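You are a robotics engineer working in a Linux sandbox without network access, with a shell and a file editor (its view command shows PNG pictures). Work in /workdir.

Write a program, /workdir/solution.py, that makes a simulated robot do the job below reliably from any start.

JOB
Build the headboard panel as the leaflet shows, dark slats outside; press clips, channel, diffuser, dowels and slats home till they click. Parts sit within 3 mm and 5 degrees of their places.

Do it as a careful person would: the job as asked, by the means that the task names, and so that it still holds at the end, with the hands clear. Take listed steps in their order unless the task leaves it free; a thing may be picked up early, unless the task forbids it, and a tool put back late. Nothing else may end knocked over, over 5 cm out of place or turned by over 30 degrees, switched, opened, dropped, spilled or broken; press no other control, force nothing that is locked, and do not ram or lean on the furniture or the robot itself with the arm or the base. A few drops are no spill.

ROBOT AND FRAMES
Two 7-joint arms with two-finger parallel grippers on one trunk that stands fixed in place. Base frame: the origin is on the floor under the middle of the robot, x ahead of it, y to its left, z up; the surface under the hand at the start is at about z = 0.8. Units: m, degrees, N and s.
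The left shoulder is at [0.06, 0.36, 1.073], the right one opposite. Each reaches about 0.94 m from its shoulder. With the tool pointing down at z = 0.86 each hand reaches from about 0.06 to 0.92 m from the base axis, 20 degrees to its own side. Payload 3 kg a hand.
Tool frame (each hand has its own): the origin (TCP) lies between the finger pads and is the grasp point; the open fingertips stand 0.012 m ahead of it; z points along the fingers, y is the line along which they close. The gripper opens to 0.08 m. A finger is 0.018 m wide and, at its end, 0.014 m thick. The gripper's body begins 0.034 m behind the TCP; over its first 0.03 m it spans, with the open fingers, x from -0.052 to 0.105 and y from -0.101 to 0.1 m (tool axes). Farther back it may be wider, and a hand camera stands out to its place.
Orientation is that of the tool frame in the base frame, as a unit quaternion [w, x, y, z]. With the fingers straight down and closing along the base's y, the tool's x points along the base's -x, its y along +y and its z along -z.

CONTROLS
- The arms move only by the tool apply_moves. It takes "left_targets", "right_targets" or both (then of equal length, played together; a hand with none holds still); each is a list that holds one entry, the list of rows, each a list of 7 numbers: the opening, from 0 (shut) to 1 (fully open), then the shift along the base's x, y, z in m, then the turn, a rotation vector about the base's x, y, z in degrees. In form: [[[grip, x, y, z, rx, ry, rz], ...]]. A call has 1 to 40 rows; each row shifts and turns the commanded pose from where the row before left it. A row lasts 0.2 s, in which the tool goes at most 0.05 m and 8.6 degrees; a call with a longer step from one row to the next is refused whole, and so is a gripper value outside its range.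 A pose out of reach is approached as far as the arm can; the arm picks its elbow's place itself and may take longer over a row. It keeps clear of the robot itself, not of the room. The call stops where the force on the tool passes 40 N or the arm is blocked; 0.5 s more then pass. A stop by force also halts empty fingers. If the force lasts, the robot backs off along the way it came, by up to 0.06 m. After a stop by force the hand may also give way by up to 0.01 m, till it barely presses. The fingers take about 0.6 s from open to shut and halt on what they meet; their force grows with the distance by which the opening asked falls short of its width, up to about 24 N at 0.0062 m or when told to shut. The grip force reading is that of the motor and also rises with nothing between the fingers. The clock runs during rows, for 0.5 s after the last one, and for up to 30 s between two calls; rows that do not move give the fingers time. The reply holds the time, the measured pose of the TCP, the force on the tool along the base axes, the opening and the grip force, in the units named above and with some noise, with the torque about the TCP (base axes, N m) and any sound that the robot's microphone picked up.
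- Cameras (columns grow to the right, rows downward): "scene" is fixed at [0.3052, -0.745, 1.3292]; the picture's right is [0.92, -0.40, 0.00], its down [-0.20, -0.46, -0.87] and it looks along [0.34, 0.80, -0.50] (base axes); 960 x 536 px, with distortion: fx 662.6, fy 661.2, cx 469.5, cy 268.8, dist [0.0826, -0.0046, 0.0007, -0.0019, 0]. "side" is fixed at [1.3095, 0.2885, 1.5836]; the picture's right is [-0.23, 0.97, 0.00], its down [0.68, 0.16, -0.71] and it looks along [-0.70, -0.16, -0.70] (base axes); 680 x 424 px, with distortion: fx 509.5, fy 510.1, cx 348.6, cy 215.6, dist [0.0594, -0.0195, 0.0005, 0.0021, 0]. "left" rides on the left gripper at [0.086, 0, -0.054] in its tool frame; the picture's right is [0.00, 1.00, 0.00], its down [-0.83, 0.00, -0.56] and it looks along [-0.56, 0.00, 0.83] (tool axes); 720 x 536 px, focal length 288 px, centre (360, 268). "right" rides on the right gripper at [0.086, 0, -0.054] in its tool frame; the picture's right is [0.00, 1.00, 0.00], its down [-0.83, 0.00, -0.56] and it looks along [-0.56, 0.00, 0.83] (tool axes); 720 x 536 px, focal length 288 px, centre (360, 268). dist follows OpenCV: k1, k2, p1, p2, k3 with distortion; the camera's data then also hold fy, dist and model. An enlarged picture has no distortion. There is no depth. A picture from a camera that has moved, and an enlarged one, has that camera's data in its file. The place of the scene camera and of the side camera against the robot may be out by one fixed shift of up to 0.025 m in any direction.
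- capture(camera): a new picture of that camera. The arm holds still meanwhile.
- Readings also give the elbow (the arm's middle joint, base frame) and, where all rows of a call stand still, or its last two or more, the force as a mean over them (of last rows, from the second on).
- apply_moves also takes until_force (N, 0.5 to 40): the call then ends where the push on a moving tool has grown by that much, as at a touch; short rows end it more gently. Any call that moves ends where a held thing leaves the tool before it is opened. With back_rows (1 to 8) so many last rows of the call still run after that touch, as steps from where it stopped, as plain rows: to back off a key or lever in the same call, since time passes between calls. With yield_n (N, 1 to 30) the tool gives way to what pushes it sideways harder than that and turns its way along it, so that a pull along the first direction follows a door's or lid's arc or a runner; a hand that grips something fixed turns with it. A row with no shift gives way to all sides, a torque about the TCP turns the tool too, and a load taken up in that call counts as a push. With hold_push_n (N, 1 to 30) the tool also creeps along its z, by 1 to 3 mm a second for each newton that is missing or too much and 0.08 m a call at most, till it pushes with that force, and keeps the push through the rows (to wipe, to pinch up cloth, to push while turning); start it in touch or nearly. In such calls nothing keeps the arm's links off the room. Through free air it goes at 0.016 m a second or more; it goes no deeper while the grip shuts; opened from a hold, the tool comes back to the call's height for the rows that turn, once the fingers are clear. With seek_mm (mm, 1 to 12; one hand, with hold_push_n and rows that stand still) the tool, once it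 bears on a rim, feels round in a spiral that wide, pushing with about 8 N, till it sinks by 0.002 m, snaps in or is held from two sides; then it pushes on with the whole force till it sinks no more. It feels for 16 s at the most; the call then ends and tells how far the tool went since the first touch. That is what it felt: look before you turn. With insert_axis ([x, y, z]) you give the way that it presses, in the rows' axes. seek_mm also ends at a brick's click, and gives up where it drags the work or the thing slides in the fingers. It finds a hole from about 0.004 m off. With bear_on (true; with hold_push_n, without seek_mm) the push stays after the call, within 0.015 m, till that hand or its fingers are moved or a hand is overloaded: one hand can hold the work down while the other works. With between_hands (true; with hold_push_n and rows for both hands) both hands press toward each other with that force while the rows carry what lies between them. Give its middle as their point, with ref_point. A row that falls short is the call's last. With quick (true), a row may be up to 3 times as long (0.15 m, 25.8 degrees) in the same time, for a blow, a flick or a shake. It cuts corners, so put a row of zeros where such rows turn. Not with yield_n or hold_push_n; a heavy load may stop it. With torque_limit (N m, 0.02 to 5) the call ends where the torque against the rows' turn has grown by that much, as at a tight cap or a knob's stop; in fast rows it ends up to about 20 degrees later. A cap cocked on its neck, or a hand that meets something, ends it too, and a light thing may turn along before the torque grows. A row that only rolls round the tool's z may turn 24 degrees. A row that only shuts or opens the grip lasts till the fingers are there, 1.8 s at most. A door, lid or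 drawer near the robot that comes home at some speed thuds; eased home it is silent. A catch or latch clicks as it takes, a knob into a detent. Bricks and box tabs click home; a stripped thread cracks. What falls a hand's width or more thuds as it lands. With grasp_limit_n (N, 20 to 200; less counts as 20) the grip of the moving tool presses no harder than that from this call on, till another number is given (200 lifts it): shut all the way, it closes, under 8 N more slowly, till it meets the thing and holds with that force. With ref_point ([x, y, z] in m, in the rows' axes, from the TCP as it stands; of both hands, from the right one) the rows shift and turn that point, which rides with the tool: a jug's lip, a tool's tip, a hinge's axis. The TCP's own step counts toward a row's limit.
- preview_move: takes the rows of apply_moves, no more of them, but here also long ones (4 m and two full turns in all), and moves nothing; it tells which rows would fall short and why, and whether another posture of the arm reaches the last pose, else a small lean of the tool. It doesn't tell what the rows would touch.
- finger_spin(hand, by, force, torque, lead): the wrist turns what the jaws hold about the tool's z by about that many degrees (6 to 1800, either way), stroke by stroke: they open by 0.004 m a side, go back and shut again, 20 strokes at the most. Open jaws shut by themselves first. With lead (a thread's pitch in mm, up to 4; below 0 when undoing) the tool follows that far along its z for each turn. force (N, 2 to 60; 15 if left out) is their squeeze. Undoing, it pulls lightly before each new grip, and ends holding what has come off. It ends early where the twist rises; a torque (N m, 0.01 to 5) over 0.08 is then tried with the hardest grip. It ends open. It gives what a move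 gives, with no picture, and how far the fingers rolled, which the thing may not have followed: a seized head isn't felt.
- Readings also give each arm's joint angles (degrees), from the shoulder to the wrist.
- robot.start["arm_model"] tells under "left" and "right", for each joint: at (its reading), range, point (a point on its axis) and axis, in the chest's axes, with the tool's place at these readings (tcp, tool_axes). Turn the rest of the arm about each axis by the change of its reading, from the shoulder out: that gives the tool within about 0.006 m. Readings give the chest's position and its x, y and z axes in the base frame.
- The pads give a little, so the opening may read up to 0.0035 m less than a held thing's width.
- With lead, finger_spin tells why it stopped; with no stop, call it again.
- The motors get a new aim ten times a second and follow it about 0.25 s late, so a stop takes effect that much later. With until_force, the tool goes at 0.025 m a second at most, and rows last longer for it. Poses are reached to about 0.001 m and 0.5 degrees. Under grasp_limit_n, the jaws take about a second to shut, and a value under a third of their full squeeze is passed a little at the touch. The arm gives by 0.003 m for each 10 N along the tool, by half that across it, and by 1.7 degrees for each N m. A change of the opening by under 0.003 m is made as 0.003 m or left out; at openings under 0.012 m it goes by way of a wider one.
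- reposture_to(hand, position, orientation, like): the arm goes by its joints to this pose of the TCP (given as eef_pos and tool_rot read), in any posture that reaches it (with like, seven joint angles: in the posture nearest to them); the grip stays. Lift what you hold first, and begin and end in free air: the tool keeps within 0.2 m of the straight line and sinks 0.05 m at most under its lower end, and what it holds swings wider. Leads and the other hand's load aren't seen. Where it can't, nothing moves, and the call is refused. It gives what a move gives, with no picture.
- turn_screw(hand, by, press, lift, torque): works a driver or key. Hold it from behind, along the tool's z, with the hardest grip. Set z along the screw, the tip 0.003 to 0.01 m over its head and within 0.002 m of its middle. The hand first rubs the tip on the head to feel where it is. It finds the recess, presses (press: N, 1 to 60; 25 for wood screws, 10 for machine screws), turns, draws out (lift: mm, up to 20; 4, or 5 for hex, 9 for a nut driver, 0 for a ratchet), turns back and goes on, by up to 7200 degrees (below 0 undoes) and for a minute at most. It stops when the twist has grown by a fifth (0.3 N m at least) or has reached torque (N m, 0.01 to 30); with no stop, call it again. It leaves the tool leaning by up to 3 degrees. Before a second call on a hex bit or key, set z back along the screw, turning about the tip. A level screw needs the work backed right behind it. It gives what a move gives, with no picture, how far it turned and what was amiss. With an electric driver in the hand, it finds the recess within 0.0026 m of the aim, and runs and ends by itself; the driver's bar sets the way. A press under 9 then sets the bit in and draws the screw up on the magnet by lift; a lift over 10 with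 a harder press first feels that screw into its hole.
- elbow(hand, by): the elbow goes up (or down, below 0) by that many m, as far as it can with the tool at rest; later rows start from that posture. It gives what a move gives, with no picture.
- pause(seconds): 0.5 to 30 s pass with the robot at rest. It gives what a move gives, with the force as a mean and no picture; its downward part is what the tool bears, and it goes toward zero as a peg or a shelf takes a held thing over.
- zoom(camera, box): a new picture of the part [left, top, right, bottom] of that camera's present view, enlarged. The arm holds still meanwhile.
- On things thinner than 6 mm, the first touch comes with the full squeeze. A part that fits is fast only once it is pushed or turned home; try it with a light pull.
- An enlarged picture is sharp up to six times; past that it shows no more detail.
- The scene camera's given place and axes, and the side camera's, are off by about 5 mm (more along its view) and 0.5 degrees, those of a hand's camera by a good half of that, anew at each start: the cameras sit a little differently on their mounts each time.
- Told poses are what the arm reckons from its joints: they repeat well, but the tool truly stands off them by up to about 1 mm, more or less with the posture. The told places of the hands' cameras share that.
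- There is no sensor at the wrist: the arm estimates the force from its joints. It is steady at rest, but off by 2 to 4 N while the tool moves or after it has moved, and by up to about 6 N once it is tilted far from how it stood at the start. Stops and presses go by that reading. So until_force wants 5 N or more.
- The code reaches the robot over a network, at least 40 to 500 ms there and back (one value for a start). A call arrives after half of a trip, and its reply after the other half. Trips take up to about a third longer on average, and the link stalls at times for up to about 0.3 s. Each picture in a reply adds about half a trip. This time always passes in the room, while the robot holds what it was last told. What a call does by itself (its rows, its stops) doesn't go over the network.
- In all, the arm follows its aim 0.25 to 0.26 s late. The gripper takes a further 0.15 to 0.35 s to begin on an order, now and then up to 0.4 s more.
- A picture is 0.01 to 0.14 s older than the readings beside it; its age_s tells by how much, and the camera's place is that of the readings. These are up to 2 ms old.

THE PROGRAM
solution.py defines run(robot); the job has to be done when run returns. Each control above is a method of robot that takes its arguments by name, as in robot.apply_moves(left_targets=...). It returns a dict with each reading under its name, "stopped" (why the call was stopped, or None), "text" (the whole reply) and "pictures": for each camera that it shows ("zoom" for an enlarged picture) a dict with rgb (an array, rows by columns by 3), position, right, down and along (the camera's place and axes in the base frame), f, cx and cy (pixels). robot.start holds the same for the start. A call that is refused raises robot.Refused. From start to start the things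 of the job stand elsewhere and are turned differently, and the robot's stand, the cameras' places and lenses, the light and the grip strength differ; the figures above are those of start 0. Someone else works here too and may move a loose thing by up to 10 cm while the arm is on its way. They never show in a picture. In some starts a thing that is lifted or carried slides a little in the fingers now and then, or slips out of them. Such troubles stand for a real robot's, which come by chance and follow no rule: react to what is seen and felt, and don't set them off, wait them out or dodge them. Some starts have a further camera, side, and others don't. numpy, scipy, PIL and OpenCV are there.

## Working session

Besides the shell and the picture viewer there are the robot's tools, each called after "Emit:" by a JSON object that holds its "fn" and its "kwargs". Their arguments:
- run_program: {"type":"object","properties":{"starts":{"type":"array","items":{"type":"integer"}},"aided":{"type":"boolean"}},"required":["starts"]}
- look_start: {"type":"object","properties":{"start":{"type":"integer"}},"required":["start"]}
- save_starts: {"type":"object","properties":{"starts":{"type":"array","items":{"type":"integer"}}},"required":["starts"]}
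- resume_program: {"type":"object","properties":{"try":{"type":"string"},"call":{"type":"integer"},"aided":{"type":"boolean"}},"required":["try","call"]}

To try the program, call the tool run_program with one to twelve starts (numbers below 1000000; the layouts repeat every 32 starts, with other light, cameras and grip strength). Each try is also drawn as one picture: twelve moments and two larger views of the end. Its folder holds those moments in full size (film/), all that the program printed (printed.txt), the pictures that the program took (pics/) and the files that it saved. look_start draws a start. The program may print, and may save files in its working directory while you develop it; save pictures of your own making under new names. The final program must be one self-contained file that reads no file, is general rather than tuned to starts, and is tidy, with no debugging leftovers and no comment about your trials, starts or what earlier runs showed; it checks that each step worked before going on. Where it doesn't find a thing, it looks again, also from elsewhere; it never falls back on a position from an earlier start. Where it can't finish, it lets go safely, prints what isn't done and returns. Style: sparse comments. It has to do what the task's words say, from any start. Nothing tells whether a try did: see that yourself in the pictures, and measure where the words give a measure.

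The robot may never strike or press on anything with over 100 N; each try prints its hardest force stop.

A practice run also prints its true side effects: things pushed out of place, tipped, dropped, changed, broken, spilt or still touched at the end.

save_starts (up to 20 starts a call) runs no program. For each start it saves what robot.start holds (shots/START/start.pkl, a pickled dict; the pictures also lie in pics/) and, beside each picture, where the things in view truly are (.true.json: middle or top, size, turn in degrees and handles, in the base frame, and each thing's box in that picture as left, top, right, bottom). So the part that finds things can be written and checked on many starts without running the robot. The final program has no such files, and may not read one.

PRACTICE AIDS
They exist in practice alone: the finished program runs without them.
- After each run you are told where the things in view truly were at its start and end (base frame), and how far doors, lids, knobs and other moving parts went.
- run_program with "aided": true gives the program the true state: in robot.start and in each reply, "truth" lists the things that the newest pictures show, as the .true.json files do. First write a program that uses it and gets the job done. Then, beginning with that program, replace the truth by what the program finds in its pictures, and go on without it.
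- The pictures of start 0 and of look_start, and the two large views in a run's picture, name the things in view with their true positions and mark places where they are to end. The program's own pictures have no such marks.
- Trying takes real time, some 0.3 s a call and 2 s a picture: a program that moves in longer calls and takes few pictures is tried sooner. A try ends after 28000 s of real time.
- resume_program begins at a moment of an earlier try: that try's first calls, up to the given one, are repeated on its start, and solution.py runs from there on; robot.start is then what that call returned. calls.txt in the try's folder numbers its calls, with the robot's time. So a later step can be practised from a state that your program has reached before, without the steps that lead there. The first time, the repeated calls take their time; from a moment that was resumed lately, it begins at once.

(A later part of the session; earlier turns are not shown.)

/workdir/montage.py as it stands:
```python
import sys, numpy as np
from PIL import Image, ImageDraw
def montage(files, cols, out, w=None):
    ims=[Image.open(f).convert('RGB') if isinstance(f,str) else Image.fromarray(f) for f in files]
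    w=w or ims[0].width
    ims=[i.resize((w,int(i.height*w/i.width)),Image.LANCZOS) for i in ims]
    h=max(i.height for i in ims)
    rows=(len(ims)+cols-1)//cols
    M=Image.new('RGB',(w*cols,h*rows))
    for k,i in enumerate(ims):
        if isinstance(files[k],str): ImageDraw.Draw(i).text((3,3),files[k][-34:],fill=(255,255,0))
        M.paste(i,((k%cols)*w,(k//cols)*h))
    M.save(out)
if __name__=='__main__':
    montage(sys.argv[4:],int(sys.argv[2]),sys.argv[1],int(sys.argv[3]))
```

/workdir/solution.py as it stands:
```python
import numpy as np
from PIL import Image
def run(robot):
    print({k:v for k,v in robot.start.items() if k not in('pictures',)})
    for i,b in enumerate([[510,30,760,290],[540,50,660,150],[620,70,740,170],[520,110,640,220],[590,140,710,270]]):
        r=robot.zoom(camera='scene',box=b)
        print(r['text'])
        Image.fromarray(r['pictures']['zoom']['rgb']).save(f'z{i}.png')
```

View /workdir/m.png

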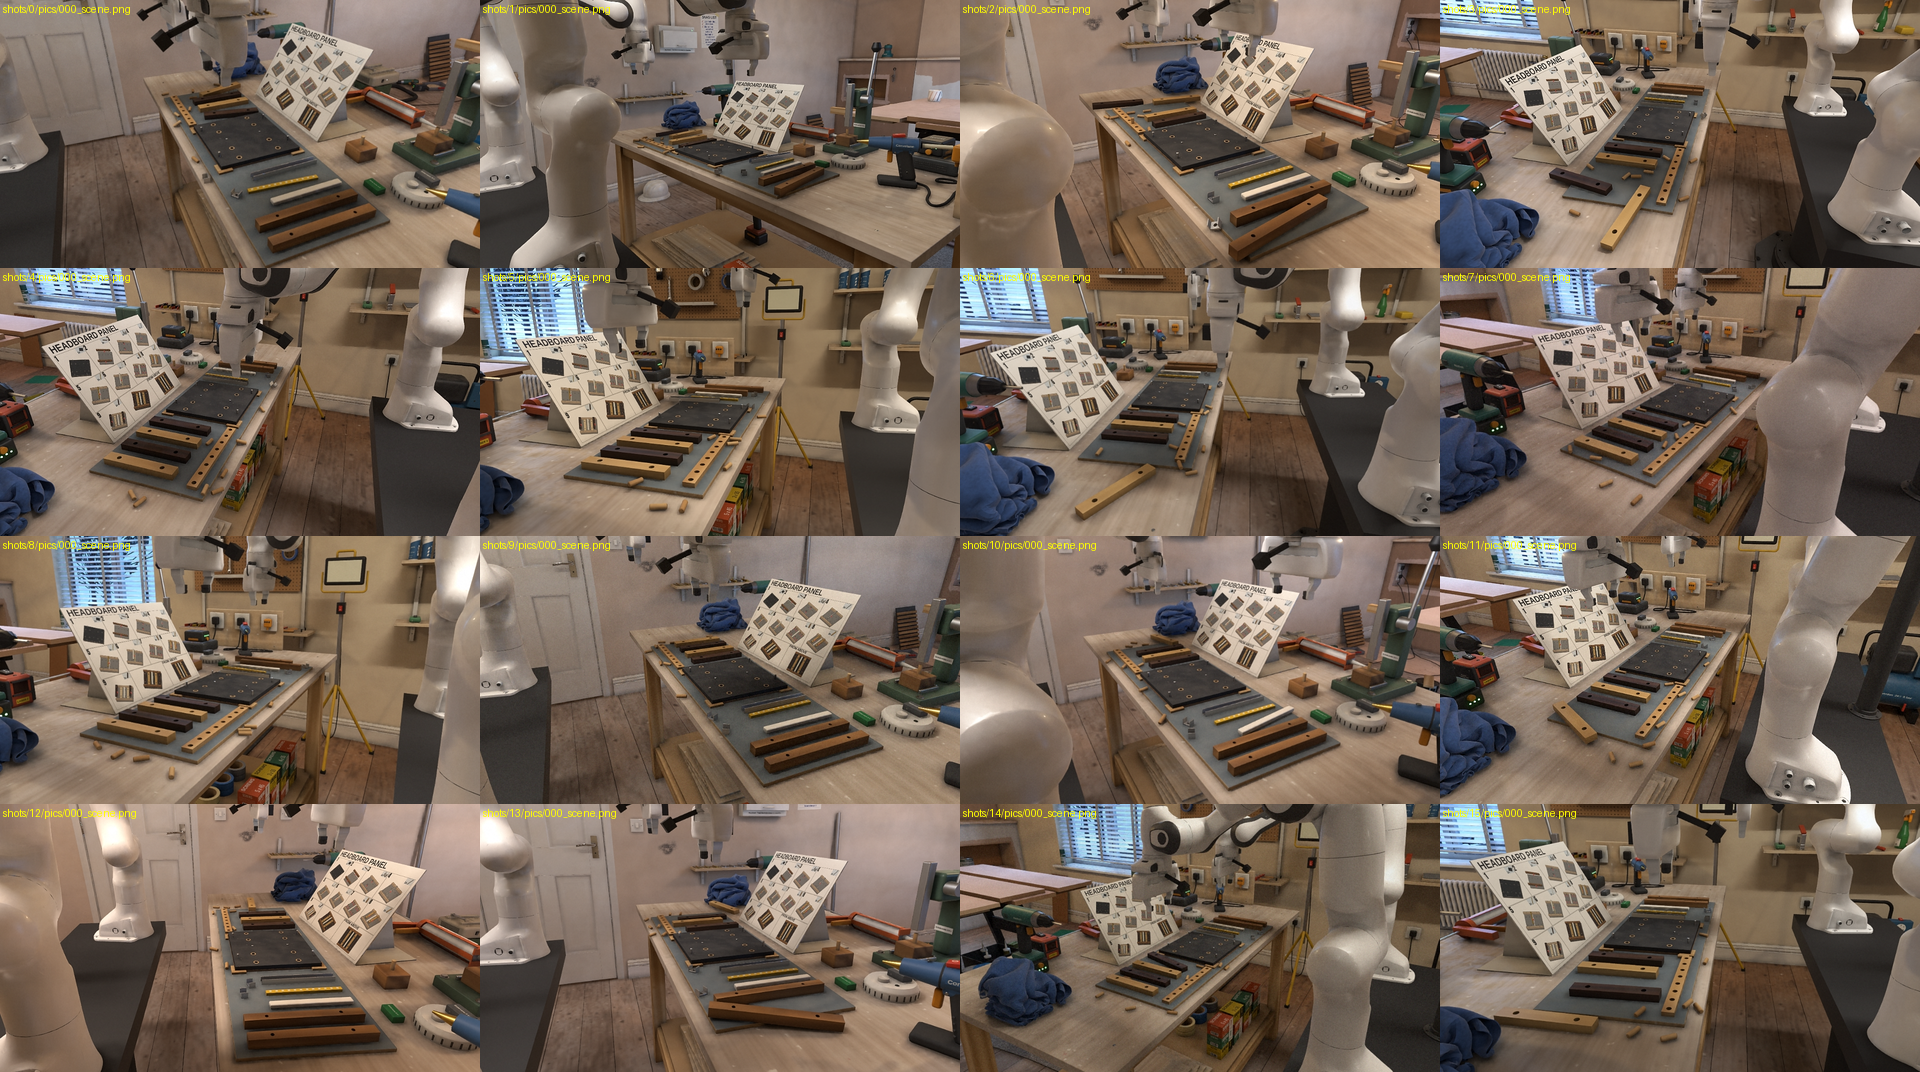

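```bash
cd /workdir; python3 montage.py m.png 4 480 $(for i in $(seq 0 15); do echo shots/$i/pics/000_left.png; done); python3 montage.py m2.png 4 480 $(for i in $(seq 0 15); do echo shots/$i/pics/000_right.png; done); python3 - <<'EOF'
import json,glob,pickle
for s in range(16):
    T={}
    for f in glob.glob(f'shots/{s}/pics/*.true.json'):
        for t in json.load(open(f))['things']:
            T[(t['name'],tuple(t['centre']))]=t
    st=pickle.load(open(f'shots/{s}/start.pkl','rb'))
    print('---',s,list(st['pictures']),st['left_eef_pos'],st['right_eef_pos'],st['chest position'],st['arm_model']['left']['point'][0])
    for k in sorted(T):
        t=T[k]; print('  ',t['name'][-12:],t['centre'],t['yaw'],t['tilt'],end=';')
    print()
EOF
```

```text
--- 0 ['scene', 'right', 'left', 'side'] [0.5817, 0.3545, 1.0749] [0.5302, -0.1752, 1.1229] [0.0, -0.0, 1.0729] [0.06, 0.36, 0.0]
   ight channel [0.725, -0.135, 0.816] -90.0 0;   ak edge rail [0.69, -0.35, 0.82] 0.0 0;   ak edge rail [0.69, -0.295, 0.82] 0.0 0;   pal diffuser [0.725, -0.239, 0.815] -90.0 0;   ale oak slat [0.766, 0.444, 0.818] 106.0 0;   slat dowel [0.526, 0.016, 0.805] 16.0 90;   slat dowel [0.532, 0.24, 0.811] 143.0 117;   slat dowel [0.548, 0.301, 0.814] 14.0 90;   slat dowel [0.557, 0.525, 0.805] 105.0 90;   slat dowel [0.601, 0.326, 0.814] -22.0 90;   slat dowel [0.643, 0.421, 0.814] 80.0 90;   slat dowel [0.668, 0.51, 0.805] 162.0 90;   slat dowel [0.784, 0.536, 0.805] 42.0 90;   channel clip [0.525, -0.082, 0.808] -97.0 90;   channel clip [0.568, -0.179, 0.817] -54.0 0;   ow diode bar [0.69, -0.189, 0.813] -96.0 0;
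--- 1 ['scene', 'right', 'left', 'side'] [0.5253, 0.2507, 1.1241] [0.575, -0.2895, 1.1374] [0.0, -0.0003, 1.0728] [0.06, 0.36, 0.0]
   ight channel [0.795, -0.231, 0.816] 80.0 0;   ak edge rail [0.67, -0.458, 0.82] -172.0 0;   ak edge rail [0.69, -0.395, 0.82] 0.0 0;   pal diffuser [0.725, -0.339, 0.815] -90.0 0;   ale oak slat [0.786, 0.31, 0.818] -83.0 0;   slat dowel [0.522, 0.27, 0.805] -145.0 90;   slat dowel [0.542, 0.098, 0.814] -74.0 90;   slat dowel [0.548, 0.359, 0.814] 38.0 90;   slat dowel [0.597, 0.154, 0.814] 10.0 90;   slat dowel [0.607, 0.33, 0.814] 10.0 90;   slat dowel [0.609, 0.239, 0.814] -13.0 90;   slat dowel [0.622, 0.421, 0.805] 105.0 90;   slat dowel [0.652, 0.312, 0.814] -46.0 90;   channel clip [0.543, -0.225, 0.817] 19.0 0;   channel clip [0.594, -0.293, 0.817] 58.0 0;   ow diode bar [0.753, -0.286, 0.813] 89.0 0;
--- 2 ['scene', 'right', 'left', 'side'] [0.5307, 0.2867, 1.0822] [0.5575, -0.1388, 1.101] [0.0001, -0.0001, 1.0731] [0.06, 0.36, 0.0]
   ight channel [0.575, -0.185, 0.816] -90.0 0;   ak edge rail [0.488, -0.398, 0.82] 8.0 0;   ak edge rail [0.54, -0.345, 0.82] 0.0 0;   pal diffuser [0.575, -0.289, 0.815] -90.0 0;   ale oak slat [0.667, 0.396, 0.818] 81.0 0;   slat dowel [0.368, 0.116, 0.805] 1.0 90;   slat dowel [0.378, 0.364, 0.805] -168.0 90;   slat dowel [0.393, 0.327, 0.814] -85.0 90;   slat dowel [0.425, 0.229, 0.824] -90.0 0;   slat dowel [0.455, 0.165, 0.814] -17.0 90;   slat dowel [0.459, 0.345, 0.814] -94.0 90;   slat dowel [0.479, 0.292, 0.814] 46.0 90;   slat dowel [0.517, 0.336, 0.814] -91.0 90;   channel clip [0.382, -0.331, 0.814] 133.0 30;   channel clip [0.425, -0.26, 0.817] -90.0 0;   ow diode bar [0.575, -0.237, 0.813] -90.0 0;
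--- 3 ['scene', 'right', 'left', 'side'] [0.4835, 0.2727, 1.1116] [0.5796, -0.0643, 1.1489] [0.0, 0.0001, 1.0728] [0.06, 0.36, 0.0]
   ight channel [0.725, -0.085, 0.816] -90.0 0;   ak edge rail [0.69, -0.3, 0.82] 0.0 0;   ak edge rail [0.69, -0.245, 0.82] 0.0 0;   pal diffuser [0.725, -0.189, 0.815] -90.0 0;   ale oak slat [0.643, 0.565, 0.816] -9.0 4;   slat dowel [0.523, 0.47, 0.805] 130.0 90;   slat dowel [0.525, 0.291, 0.805] 143.0 90;   slat dowel [0.609, 0.309, 0.814] 55.0 90;   slat dowel [0.644, 0.389, 0.814] 88.0 90;   slat dowel [0.673, 0.418, 0.814] -77.0 90;   slat dowel [0.701, 0.423, 0.814] -21.0 90;   slat dowel [0.779, 0.576, 0.805] -106.0 90;   slat dowel [0.822, 0.402, 0.814] 57.0 90;   channel clip [0.532, -0.026, 0.814] 62.0 33;   channel clip [0.582, -0.134, 0.817] -87.0 0;   ow diode bar [0.725, -0.137, 0.813] -90.0 0;
--- 4 ['scene', 'right', 'left', 'side'] [0.5158, 0.1275, 1.052] [0.6309, -0.264, 1.0737] [-0.0001, -0.0002, 1.073] [0.06, 0.36, 0.0]
   ight channel [0.725, -0.285, 0.816] -90.0 0;   ak edge rail [0.69, -0.5, 0.82] 0.0 0;   ak edge rail [0.69, -0.445, 0.82] 0.0 0;   pal diffuser [0.725, -0.389, 0.815] -90.0 0;   ale oak slat [0.725, 0.285, 0.818] -90.0 0;   slat dowel [0.521, 0.292, 0.805] -40.0 90;   slat dowel [0.525, -0.116, 0.805] -145.0 90;   slat dowel [0.528, 0.232, 0.805] 7.0 90;   slat dowel [0.53, 0.096, 0.81] 150.0 68;   slat dowel [0.544, 0.306, 0.814] 4.0 90;   slat dowel [0.61, 0.133, 0.814] -9.0 90;   slat dowel [0.665, 0.376, 0.805] 165.0 90;   slat dowel [0.694, 0.364, 0.805] 54.0 90;   channel clip [0.534, -0.314, 0.815] -133.0 37;   channel clip [0.577, -0.391, 0.817] 127.0 0;   ow diode bar [0.734, -0.321, 0.813] 90.0 0;
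--- 5 ['scene', 'right', 'left', 'side'] [0.6172, 0.2998, 1.0689] [0.4923, -0.1781, 1.1556] [-0.0001, 0.0001, 1.0729] [0.06, 0.36, 0.0]
   ight channel [0.688, -0.242, 0.816] 98.0 0;   ak edge rail [0.59, -0.45, 0.82] 0.0 0;   ak edge rail [0.64, -0.373, 0.82] 180.0 0;   pal diffuser [0.625, -0.339, 0.815] -90.0 0;   ale oak slat [0.625, 0.335, 0.818] -90.0 0;   slat dowel [0.418, -0.132, 0.805] 116.0 90;   slat dowel [0.429, 0.248, 0.805] 169.0 90;   slat dowel [0.445, 0.108, 0.814] -85.0 90;   slat dowel [0.446, 0.138, 0.814] -58.0 90;   slat dowel [0.462, 0.417, 0.805] -170.0 90;   slat dowel [0.504, 0.43, 0.805] -43.0 90;   slat dowel [0.508, 0.113, 0.814] -19.0 90;   slat dowel [0.577, 0.377, 0.814] -31.0 90;   channel clip [0.468, -0.203, 0.817] 166.0 0;   channel clip [0.488, -0.375, 0.817] 72.0 0;   ow diode bar [0.625, -0.287, 0.813] -90.0 0;
--- 6 ['scene', 'right', 'left', 'side'] [0.4837, 0.2818, 1.052] [0.6383, -0.2315, 1.1221] [-0.0, 0.0001, 1.0731] [0.06, 0.36, 0.0]
   ight channel [0.725, -0.185, 0.816] -90.0 0;   ak edge rail [0.69, -0.4, 0.82] 0.0 0;   ak edge rail [0.69, -0.345, 0.82] 0.0 0;   pal diffuser [0.725, -0.289, 0.815] -90.0 0;   ale oak slat [0.685, 0.528, 0.809] 149.0 0;   slat dowel [0.525, 0.333, 0.805] 5.0 90;   slat dowel [0.539, 0.443, 0.805] 117.0 90;   slat dowel [0.544, 0.076, 0.814] -124.0 90;   slat dowel [0.548, 0.122, 0.814] 156.0 90;   slat dowel [0.571, 0.427, 0.814] -154.0 90;   slat dowel [0.605, 0.351, 0.814] -113.0 90;   slat dowel [0.611, 0.219, 0.814] 61.0 90;   slat dowel [0.793, 0.403, 0.814] 2.0 90;   channel clip [0.528, -0.174, 0.811] 101.0 37;   channel clip [0.598, -0.28, 0.817] 138.0 0;   ow diode bar [0.725, -0.237, 0.813] -90.0 0;
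--- 7 ['scene', 'right', 'left', 'side'] [0.4953, 0.2319, 1.0984] [0.6061, -0.2572, 1.0699] [-0.0, -0.0, 1.0729] [0.06, 0.36, 0.0]
   ight channel [0.622, -0.229, 0.816] 87.0 0;   ak edge rail [0.49, -0.45, 0.82] 0.0 0;   ak edge rail [0.527, -0.387, 0.82] -3.0 0;   pal diffuser [0.525, -0.339, 0.815] -90.0 0;   ale oak slat [0.525, 0.335, 0.818] -90.0 0;   slat dowel [0.335, -0.071, 0.812] -156.0 123;   slat dowel [0.349, 0.434, 0.805] 170.0 90;   slat dowel [0.404, 0.18, 0.814] 43.0 90;   slat dowel [0.409, 0.234, 0.814] 17.0 90;   slat dowel [0.419, 0.101, 0.814] -11.0 90;   slat dowel [0.44, 0.426, 0.805] 157.0 90;   slat dowel [0.521, 0.372, 0.814] -74.0 90;   slat dowel [0.609, 0.373, 0.814] 52.0 90;   channel clip [0.353, -0.315, 0.817] 62.0 0;   channel clip [0.402, -0.253, 0.817] -64.0 0;   ow diode bar [0.525, -0.287, 0.813] -90.0 0;
--- 8 ['scene', 'right', 'left', 'side'] [0.5731, 0.2426, 1.12] [0.6342, -0.2624, 1.0707] [0.0001, -0.0001, 1.073] [0.06, 0.36, 0.0]
   ight channel [0.675, -0.235, 0.816] -90.0 0;   ak edge rail [0.64, -0.395, 0.82] 0.0 0;   ak edge rail [0.691, -0.45, 0.82] 179.0 0;   pal diffuser [0.675, -0.339, 0.815] -90.0 0;   ale oak slat [0.675, 0.335, 0.818] -90.0 0;   slat dowel [0.466, 0.221, 0.805] 115.0 89;   slat dowel [0.47, 0.182, 0.805] 115.0 89;   slat dowel [0.474, 0.207, 0.805] -61.0 90;   slat dowel [0.482, 0.015, 0.805] -169.0 90;   slat dowel [0.512, 0.429, 0.805] -146.0 90;   slat dowel [0.595, 0.41, 0.805] 132.0 90;   slat dowel [0.647, 0.415, 0.805] 0.0 90;   slat dowel [0.713, 0.403, 0.805] -118.0 90;   channel clip [0.51, -0.445, 0.817] 63.0 0;   channel clip [0.542, -0.324, 0.817] -136.0 0;   ow diode bar [0.709, -0.297, 0.813] 85.0 0;
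--- 9 ['scene', 'right', 'left', 'side'] [0.4766, 0.2156, 1.1571] [0.5594, -0.1473, 1.1028] [-0.0001, -0.0, 1.073] [0.06, 0.36, 0.0]
   ight channel [0.725, -0.235, 0.816] -90.0 0;   ak edge rail [0.69, -0.45, 0.82] 0.0 0;   ak edge rail [0.69, -0.395, 0.82] 0.0 0;   pal diffuser [0.725, -0.339, 0.815] -90.0 0;   ale oak slat [0.725, 0.335, 0.818] -90.0 0;   slat dowel [0.517, -0.078, 0.805] -117.0 89;   slat dowel [0.519, 0.332, 0.805] -79.0 90;   slat dowel [0.53, 0.191, 0.805] 174.0 90;   slat dowel [0.544, 0.156, 0.814] 38.0 90;   slat dowel [0.556, 0.352, 0.814] -1.0 90;   slat dowel [0.6, 0.428, 0.805] 78.0 90;   slat dowel [0.635, 0.374, 0.814] -99.0 90;   slat dowel [0.818, 0.427, 0.805] 96.0 90;   channel clip [0.545, -0.232, 0.817] -65.0 0;   channel clip [0.55, -0.3, 0.817] 58.0 0;   ow diode bar [0.725, -0.265, 0.813] -89.0 0;
--- 10 ['scene', 'right', 'left', 'side'] [0.5503, 0.413, 1.0592] [0.6509, -0.1724, 1.1244] [0.0001, -0.0, 1.0732] [0.06, 0.36, 0.0]
   ight channel [0.575, -0.085, 0.816] -90.0 0;   ak edge rail [0.54, -0.3, 0.82] 0.0 0;   ak edge rail [0.54, -0.245, 0.82] 0.0 0;   pal diffuser [0.602, -0.188, 0.815] 99.0 0;   ale oak slat [0.646, 0.549, 0.817] 7.0 5;   slat dowel [0.371, 0.433, 0.805] -39.0 90;   slat dowel [0.379, -0.051, 0.809] 136.0 110;   slat dowel [0.394, 0.126, 0.814] -73.0 90;   slat dowel [0.4, 0.332, 0.814] -39.0 90;   slat dowel [0.456, 0.317, 0.814] -56.0 90;   slat dowel [0.493, 0.562, 0.805] 48.0 90;   slat dowel [0.528, 0.601, 0.805] 43.0 90;   slat dowel [0.562, 0.552, 0.805] -110.0 90;   channel clip [0.408, -0.153, 0.817] 65.0 0;   channel clip [0.425, -0.104, 0.817] 114.0 0;   ow diode bar [0.575, -0.137, 0.813] -90.0 0;
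--- 11 ['scene', 'right', 'left', 'side'] [0.5274, 0.3384, 1.112] [0.5174, -0.1211, 1.1398] [-0.0001, -0.0002, 1.0731] [0.06, 0.36, 0.0]
   ight channel [0.525, -0.135, 0.816] -90.0 0;   ak edge rail [0.49, -0.35, 0.82] 0.0 0;   ak edge rail [0.49, -0.295, 0.82] 0.0 0;   pal diffuser [0.525, -0.239, 0.815] -90.0 0;   ale oak slat [0.56, 0.471, 0.818] -116.0 0;   slat dowel [0.313, 0.226, 0.805] -24.0 90;   slat dowel [0.342, 0.476, 0.814] -46.0 90;   slat dowel [0.345, 0.011, 0.814] -14.0 90;   slat dowel [0.345, 0.533, 0.805] -50.0 90;   slat dowel [0.349, 0.399, 0.814] -21.0 90;   slat dowel [0.352, 0.24, 0.814] -25.0 90;   slat dowel [0.404, 0.536, 0.805] -134.0 90;   slat dowel [0.412, 0.198, 0.814] -53.0 90;   channel clip [0.398, -0.246, 0.817] 42.0 0;   channel clip [0.402, -0.147, 0.817] 166.0 0;   ow diode bar [0.525, -0.187, 0.813] -90.0 0;
--- 12 ['scene', 'right', 'left', 'side'] [0.5566, 0.3747, 1.1413] [0.6288, -0.1545, 1.1507] [0.0001, 0.0, 1.0729] [0.06, 0.36, 0.0]
   ight channel [0.575, -0.185, 0.816] -90.0 0;   ak edge rail [0.54, -0.4, 0.82] 0.0 0;   ak edge rail [0.54, -0.345, 0.82] 0.0 0;   pal diffuser [0.575, -0.289, 0.815] -90.0 0;   ale oak slat [0.552, 0.475, 0.815] -6.0 4;   slat dowel [0.368, 0.037, 0.805] 54.0 91;   slat dowel [0.378, 0.399, 0.805] 173.0 90;   slat dowel [0.395, 0.475, 0.805] -107.0 90;   slat dowel [0.399, -0.093, 0.814] -5.0 90;   slat dowel [0.441, 0.467, 0.805] -124.0 90;   slat dowel [0.447, 0.187, 0.814] 13.0 90;   slat dowel [0.461, 0.384, 0.814] -74.0 90;   slat dowel [0.491, 0.476, 0.805] 114.0 90;   channel clip [0.429, -0.237, 0.817] -87.0 0;   channel clip [0.452, -0.195, 0.817] -79.0 0;   ow diode bar [0.575, -0.237, 0.813] -90.0 0;
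--- 13 ['scene', 'right', 'left', 'side'] [0.4926, 0.3093, 1.1453] [0.5605, -0.1054, 1.0969] [0.0001, 0.0, 1.0729] [0.06, 0.36, 0.0]
   ight channel [0.675, -0.135, 0.816] -90.0 0;   ak edge rail [0.605, -0.383, 0.82] 157.0 8;   ak edge rail [0.64, -0.295, 0.82] 0.0 0;   pal diffuser [0.675, -0.239, 0.815] -90.0 0;   ale oak slat [0.823, 0.545, 0.814] 17.0 8;   slat dowel [0.465, 0.254, 0.805] 131.0 90;   slat dowel [0.47, 0.345, 0.805] -170.0 90;   slat dowel [0.47, 0.458, 0.805] 148.0 90;   slat dowel [0.497, 0.319, 0.814] -16.0 90;   slat dowel [0.499, 0.215, 0.814] -32.0 90;   slat dowel [0.55, 0.211, 0.814] -15.0 90;   slat dowel [0.576, 0.518, 0.805] -17.0 90;   slat dowel [0.611, 0.477, 0.814] -20.0 90;   channel clip [0.502, -0.238, 0.817] 19.0 0;   channel clip [0.518, -0.11, 0.817] -48.0 0;   ow diode bar [0.675, -0.187, 0.813] -90.0 0;
--- 14 ['scene', 'right', 'left', 'side'] [0.6374, 0.2247, 1.0631] [0.6328, -0.2378, 1.049] [-0.0, 0.0, 1.073] [0.06, 0.36, 0.0]
   ight channel [0.675, -0.235, 0.816] -90.0 0;   ak edge rail [0.64, -0.45, 0.82] 0.0 0;   ak edge rail [0.64, -0.395, 0.82] 0.0 0;   pal diffuser [0.675, -0.339, 0.815] -90.0 0;   ale oak slat [0.675, 0.335, 0.818] -90.0 0;   slat dowel [0.48, 0.045, 0.805] -178.0 90;   slat dowel [0.484, 0.386, 0.805] 108.0 90;   slat dowel [0.502, 0.053, 0.814] 15.0 90;   slat dowel [0.55, 0.2, 0.814] 23.0 90;   slat dowel [0.559, 0.101, 0.814] -87.0 90;   slat dowel [0.601, 0.427, 0.805] -38.0 90;   slat dowel [0.722, 0.302, 0.814] -86.0 90;   slat dowel [0.733, 0.416, 0.805] -134.0 90;   channel clip [0.503, -0.341, 0.817] 39.0 0;   channel clip [0.506, -0.263, 0.817] 120.0 0;   ow diode bar [0.675, -0.287, 0.813] -90.0 0;
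--- 15 ['scene', 'right', 'left', 'side'] [0.5436, 0.4192, 1.0788] [0.4066, -0.0538, 1.1101] [-0.0001, -0.0001, 1.0728] [0.06, 0.36, 0.0]
   ight channel [0.675, -0.135, 0.816] -90.0 0;   ak edge rail [0.64, -0.35, 0.82] 0.0 0;   ak edge rail [0.64, -0.295, 0.82] 0.0 0;   pal diffuser [0.675, -0.239, 0.815] -90.0 0;   ale oak slat [0.744, 0.51, 0.809] 89.0 0;   slat dowel [0.472, 0.415, 0.805] -148.0 90;   slat dowel [0.477, 0.191, 0.805] 172.0 90;   slat dowel [0.493, 0.417, 0.814] 156.0 90;   slat dowel [0.499, 0.022, 0.814] -115.0 90;   slat dowel [0.512, 0.518, 0.805] 122.0 90;   slat dowel [0.536, 0.192, 0.814] -91.0 90;   slat dowel [0.577, 0.513, 0.805] 153.0 90;   slat dowel [0.579, 0.462, 0.814] -20.0 90;   channel clip [0.503, -0.133, 0.817] -91.0 0;   channel clip [0.51, -0.235, 0.817] 27.0 0;   ow diode bar [0.675, -0.187, 0.813] -90.0 0;
```

View /workdir/m.png

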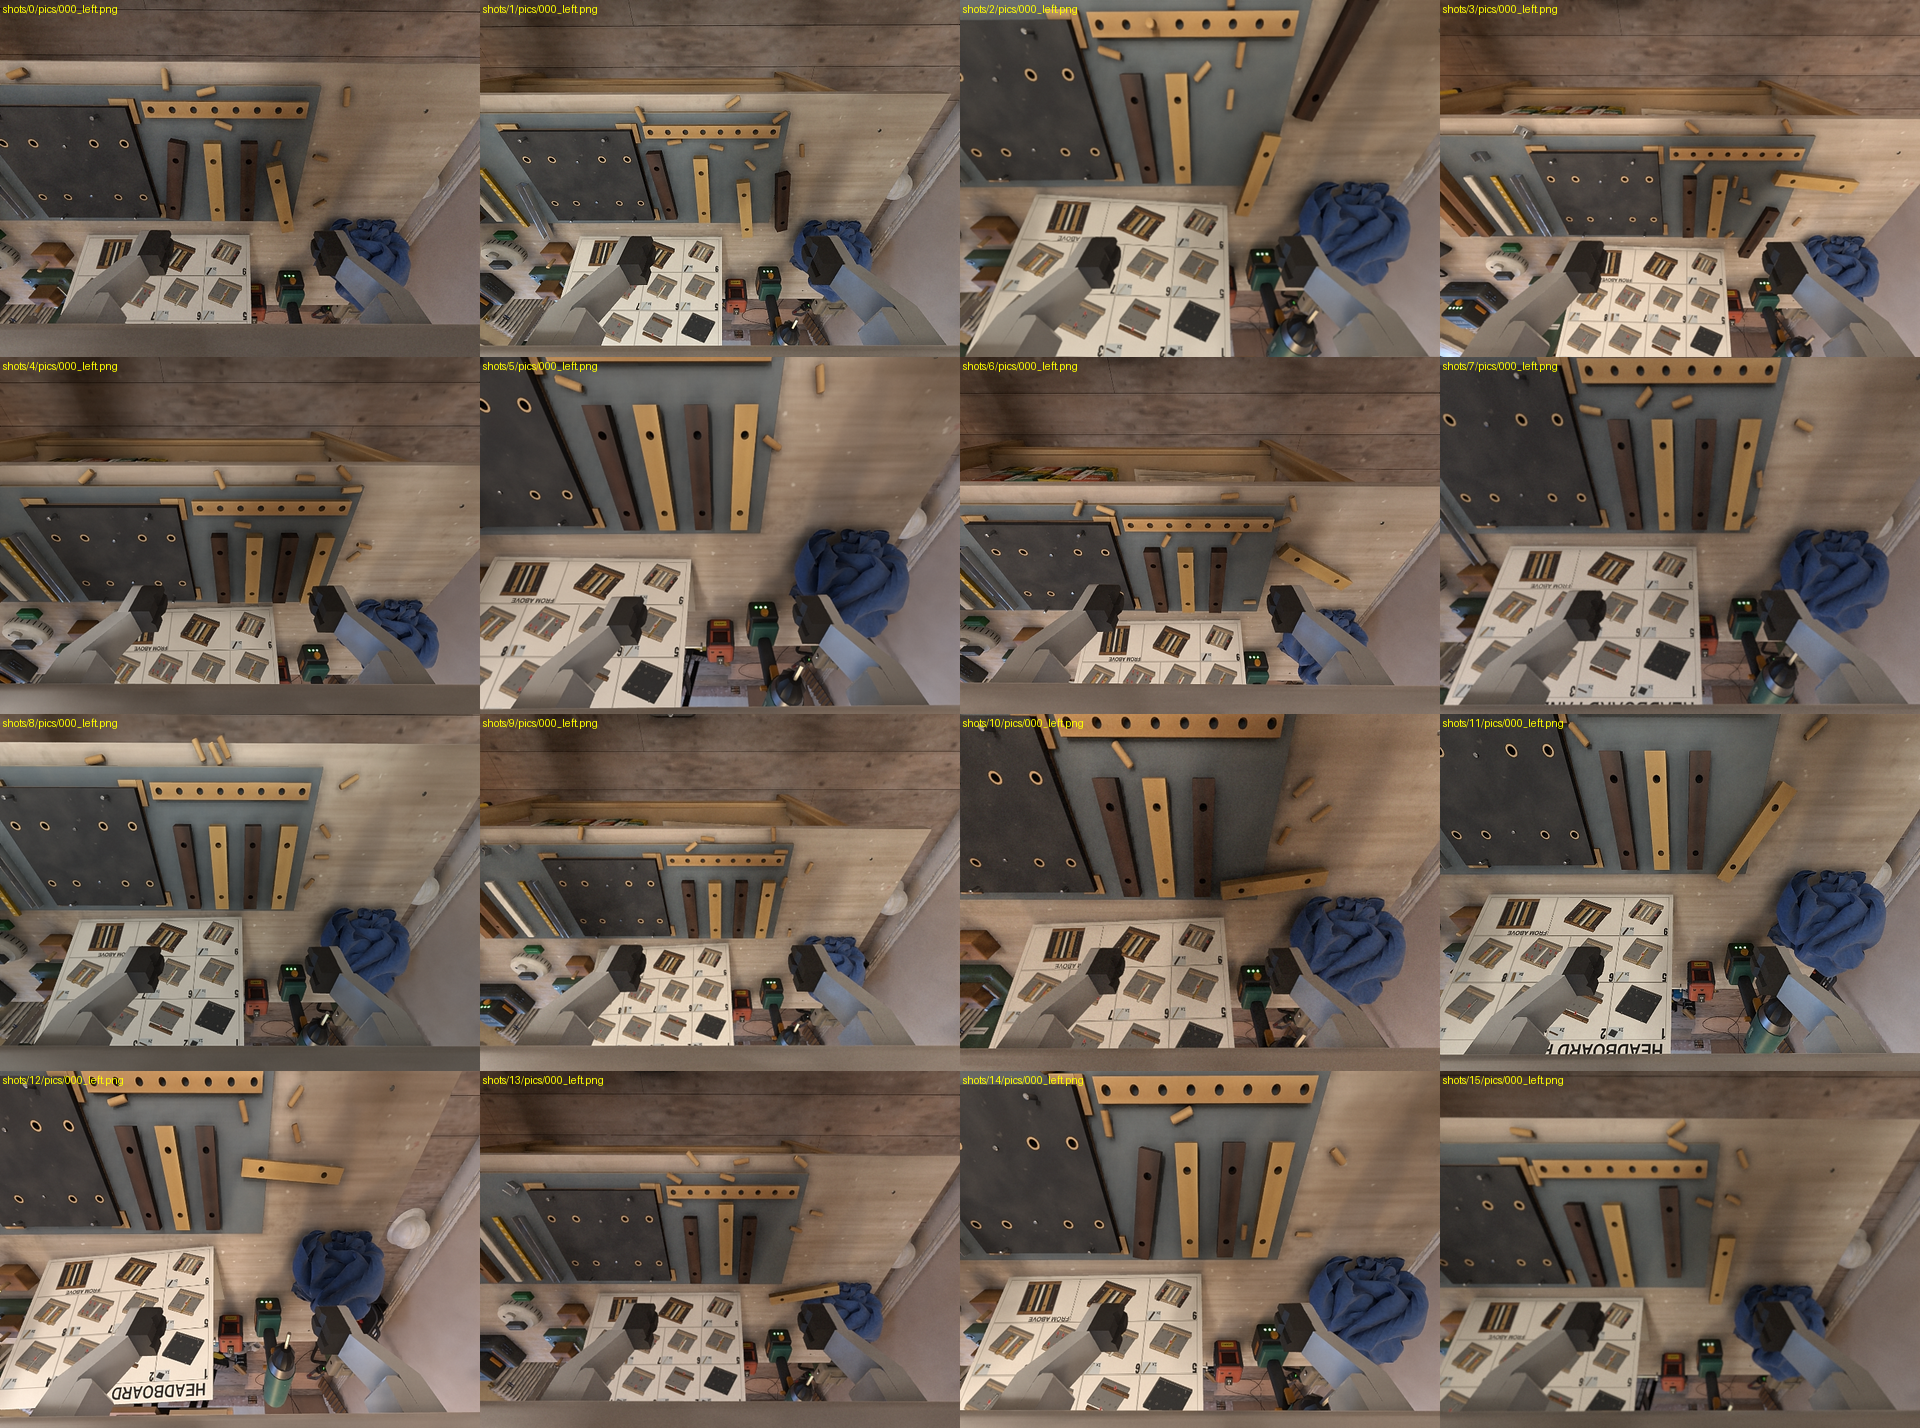

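View /workdir/m2.png

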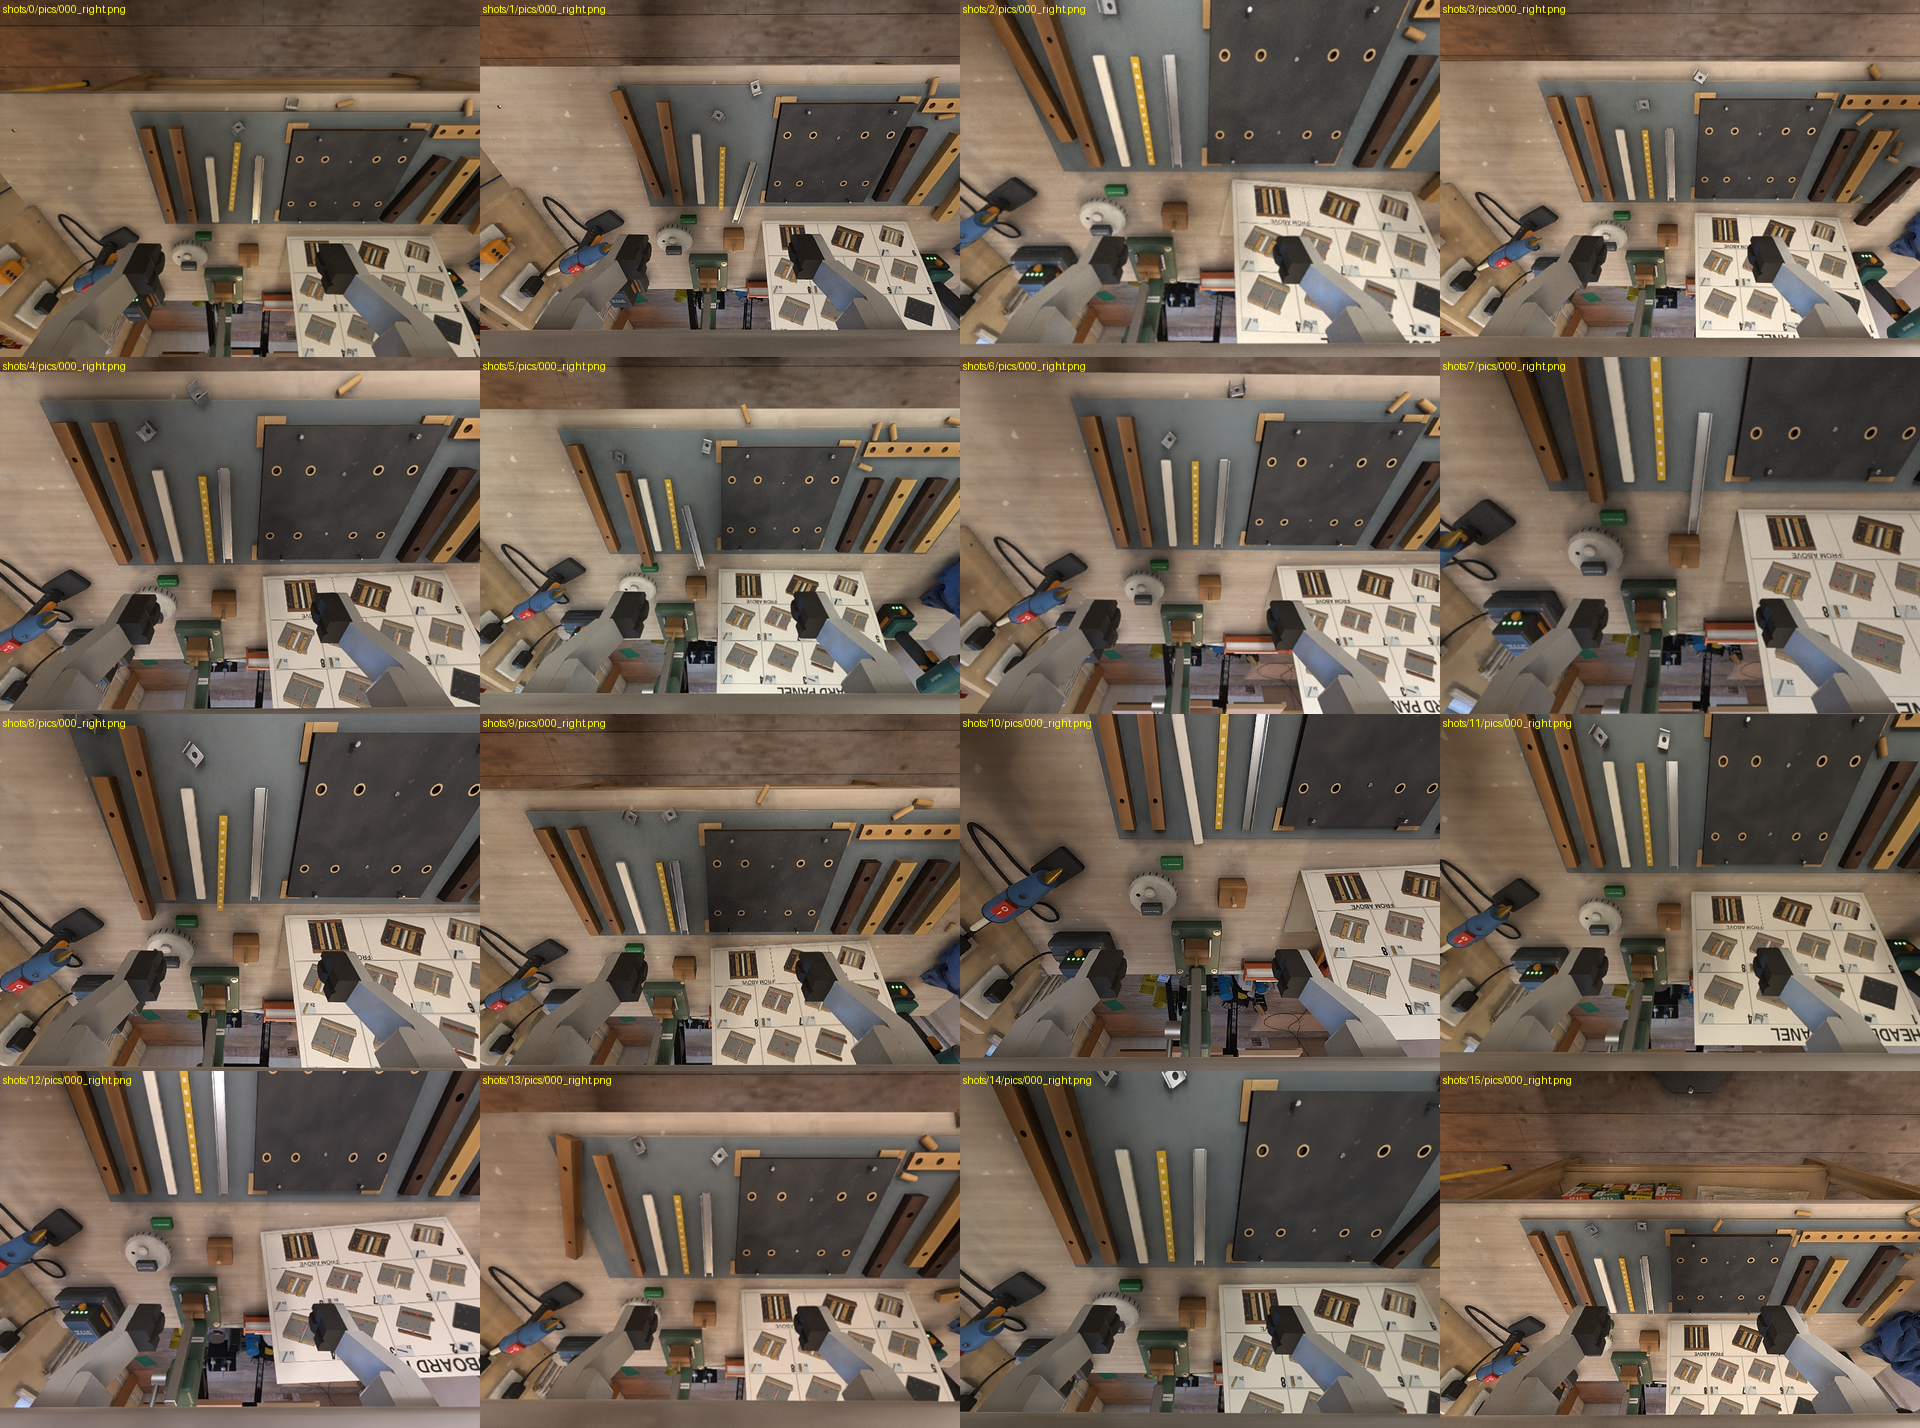

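```bash
cd /workdir
cat > ex_head.py <<'EOF'
import numpy as np, cv2, pickle
from PIL import Image
from scipy.spatial.transform import Rotation as Rot
DOWN=np.array([[-1.,0,0],[0,1,0],[0,0,-1]])
def rz(a): return Rot.from_euler('z',a,degrees=True).as_matrix()
def ry(a): return Rot.from_euler('y',a,degrees=True).as_matrix()
def rx(a): return Rot.from_euler('x',a,degrees=True).as_matrix()
class X:
    def __init__(s,robot):
        s.r=robot; s.last=robot.start; s.g={'left':1.,'right':1.}; s.n=0
    def pose(s,h):
        q=s.last[h+'_tool_rot']
        return np.array(s.last[h+'_eef_pos']),Rot.from_quat([q[1],q[2],q[3],q[0]]).as_matrix()
    def go(s,h,p,R=None,g=None,step=.04,**k):
        p0,R0=s.pose(h)
        R=R0 if R is None else R
        if g is not None: s.g[h]=g
        d=np.array(p)-p0; w=Rot.from_matrix(R@R0.T).as_rotvec(degrees=True)
        n=int(max(1,np.ceil(np.linalg.norm(d)/step),np.ceil(np.linalg.norm(w)/8)))
        rows=[[s.g[h],*(d/n),*(w/n)] for _ in range(n)]
        s.last=s.r.apply_moves(**{h+'_targets':[[[float(v) for v in r] for r in rows]]},**k)
        p1,R1=s.pose(h)
        print('go',h,np.round(p,4),'err',np.round((p1-p)*1e3,1),np.round(Rot.from_matrix(R1@R.T).as_rotvec(degrees=True),2),s.last['stopped'],s.last[h+'_wrist_force'],s.last[h+'_gripper_width'],s.last[h+'_joint angles'],list(s.last.get('pictures',{})))
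        return s.last
    def zoom(s,cam,box):
        return s.r.zoom(camera=cam,box=[float(b) for b in box])['pictures']['zoom']
    def look(s,h,pt,half):
        c=s.r.capture(camera=h)['pictures'][h]
        d=np.array(pt)-c['position']; z=d@c['along']
        u=c['cx']+c['f']*(d@c['right'])/z; v=c['cy']+c['f']*(d@c['down'])/z
        w=c['f']*half/z
        return s.zoom(h,[max(0,u-w),max(0,v-w*.745),min(720,u+w),min(536,v+w*.745)])
EOF
cat ex_head.py > solution.py; cat >> solution.py <<'EOF'
def run(robot):
    x=X(robot)
    r=x.go('left',[0.70,0.10,1.10],ry(-35)@DOWN)
    print(r['text']); print([k for k in r])
    robot.capture(camera='left')
    x.look('left',[0.98,0.12,0.93],0.2)
    x.go('left',[0.62,0.36,1.05],DOWN)
    x.go('right',[0.66,0.05,0.98],DOWN)
    x.look('right',[0.69,0.06,0.82],0.17)
    x.look('right',[0.63,0.06,0.82],0.04)
    x.go('right',[0.58,-0.179,0.88],DOWN)
    x.look('right',[0.568,-0.179,0.817],0.025)
    x.go('right',[0.60,-0.19,0.90],DOWN)
    x.look('right',[0.63,-0.135,0.817],0.025)
    x.look('right',[0.63,-0.239,0.817],0.025)
    x.look('right',[0.61,-0.18,0.817],0.025)
    x.go('right',[0.53,-0.082,0.88],DOWN)
    x.look('right',[0.525,-0.082,0.808],0.025)
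    x.go('left',[0.60,0.32,0.90],DOWN)
    x.look('left',[0.59,0.32,0.817],0.05)
EOF
```

```text
(no output)
```

Emit:
{"fn": "run_program", "kwargs": {"starts": [0], "aided": true}}

```text
start 0: the program ran to its end; ended at 17 s after 26 calls; force stops 0; side effects: none; picture: runs/003_start0/film.png
truly, at the start (base frame, m): oak edge rail middle [0.69, -0.295, 0.82], turned 0.0 degrees; oak edge rail middle [0.69, -0.35, 0.82], turned 0.0 degrees; yellow diode bar middle [0.69, -0.189, 0.813], turned -96.0 degrees; steel channel clip middle [0.525, -0.082, 0.808], turned -97.0 degrees; steel channel clip middle [0.568, -0.179, 0.817], turned -54.0 degrees; aluminium light channel middle [0.725, -0.135, 0.816], turned -90.0 degrees; opal diffuser middle [0.725, -0.239, 0.815], turned -90.0 degrees; slat dowel middle [0.557, 0.525, 0.805], turned 105.0 degrees; slat dowel middle [0.784, 0.536, 0.805], turned 42.0 degrees; slat dowel middle [0.643, 0.421, 0.814], turned 80.0 degrees; slat dowel middle [0.668, 0.51, 0.805], turned 162.0 degrees; slat dowel middle [0.532, 0.24, 0.811], turned 143.0 degrees; slat dowel middle [0.548, 0.301, 0.814], turned 14.0 degrees; slat dowel middle [0.601, 0.326, 0.814], turned -22.0 degrees; slat dowel middle [0.526, 0.016, 0.805], turned 16.0 degrees; pale oak slat middle [0.766, 0.444, 0.818], turned 106.0 degrees
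truly, at the end (base frame, m): oak edge rail middle [0.69, -0.295, 0.82], turned 0.0 degrees; oak edge rail middle [0.69, -0.35, 0.82], turned 0.0 degrees; yellow diode bar middle [0.69, -0.189, 0.813], turned -96.0 degrees; steel channel clip middle [0.525, -0.082, 0.808], turned -97.0 degrees; steel channel clip middle [0.568, -0.179, 0.817], turned -54.0 degrees; aluminium light channel middle [0.725, -0.135, 0.816], turned -90.0 degrees; opal diffuser middle [0.725, -0.239, 0.815], turned -90.0 degrees; slat dowel middle [0.557, 0.525, 0.805], turned 105.0 degrees; slat dowel middle [0.784, 0.536, 0.805], turned 42.0 degrees; slat dowel middle [0.643, 0.421, 0.814], turned 80.0 degrees; slat dowel middle [0.668, 0.51, 0.805], turned 162.0 degrees; slat dowel middle [0.532, 0.24, 0.811], turned 143.0 degrees; slat dowel middle [0.548, 0.301, 0.814], turned 14.0 degrees; slat dowel middle [0.601, 0.326, 0.814], turned -22.0 degrees; slat dowel middle [0.526, 0.016, 0.805], turned 16.0 degrees; pale oak slat middle [0.766, 0.444, 0.818], turned 106.0 degrees
go left [0.7 0.1 1.1] err [-0.1 -0.4 -0.7] [ 0.07 -0.17  0.14] None [-0.6, 3.0, -0.3] 0.08 [14.9, 11.1, 8.4, 111.0, -31.6, 28.6, 46.8] []
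clock: 2.2
left_eef_pos: [0.6999, 0.0996, 1.0993]
left_tool_rot: [0.302, -0.001, 0.953, 0.001]
left_wrist_force: [-0.6, 3.0, -0.3]
left_wrist_torque: [-0.15, 0.13, -0.02]
left_gripper_width: 0.08
left_grasp_force: 0.0
left_joint angles: [14.9, 11.1, 8.4, 111.0, -31.6, 28.6, 46.8]
left_elbow: [0.193, 0.3121, 1.3669]
right_eef_pos: [0.53, -0.175, 1.123]
right_tool_rot: [0.002, 0.0, 1.0, 0.0]
right_wrist_force: [0.1, 0.8, 0.2]
right_wrist_torque: [-0.28, 0.1, 0.06]
right_gripper_width: 0.08
right_grasp_force: 0.0
right_joint angles: [15.7, -9.4, 5.5, 121.5, 0.9, 67.7, 20.8]
right_elbow: [0.086, -0.3441, 1.3981]
left joints allow a turn about the tool's z of: [260.0, -70.0]
chest position: [-0.0001, 0.0001, 1.0729]
chest axes: [[1.0, 0.0, 0.0001], [0.0, 1.0, -0.0001], [-0.0001, 0.0001, 1.0]]
['stopped', 'text', 'clock', 'left_eef_pos', 'left_tool_rot', 'left_wrist_force', 'left_wrist_torque', 'left_gripper_width', 'left_grasp_force', 'left_joint angles', 'left_elbow', 'right_eef_pos', 'right_tool_rot', 'right_wrist_force', 'right_wrist_torque', 'right_gripper_width', 'right_grasp_force', 'right_joint angles', 'right_elbow', "left joints allow a turn about the tool's z of", 'chest position', 'chest axes', 'truth', 'pictures']
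go left [0.62 0.36 1.05] err [0.3 1.3 1.3] [-0.34  0.11  0.  ] None [0.5, 1.0, -0.6] 0.08 [-2.4, 3.3, 2.3, 117.4, 0.2, 59.4, -0.2] []
go right [0.66 0.05 0.98] err [-0.4 -1.6  0.8] [ 0.   -0.11 -0.11] None [1.0, 2.0, 0.1] 0.08 [26.7, 37.0, 10.2, 78.6, -6.8, 64.8, 37.8] []
go right [ 0.58  -0.179  0.88 ] err [ 0.6  1.5 -1.9] [-0.11  0.46  0.  ] None [-0.6, 1.3, 0.2] 0.08 [12.2, 17.6, 7.0, 126.7, -3.6, 36.2, 21.8] []
go right [ 0.6  -0.19  0.9 ] err [-1.   0.1  1. ] [ 0.11 -0.34  0.11] None [-0.9, 0.2, -1.5] 0.08 [10.8, 16.7, 6.7, 124.1, -3.0, 39.1, 19.5] []
go right [ 0.53  -0.082  0.88 ] err [ 0.3 -0.9 -0.4] [0.11 0.11 0.  ] None [0.2, 2.6, -1.0] 0.08 [20.1, 16.8, 10.3, 128.2, -4.9, 35.4, 33.9] []
go left [0.6  0.32 0.9 ] err [-0.4  0.1  0.1] [ 0.11 -0.11  0.  ] None [0.9, 0.9, 0.0] 0.08 [0.5, 13.5, 3.8, 129.1, -1.6, 37.4, 5.4] []
```

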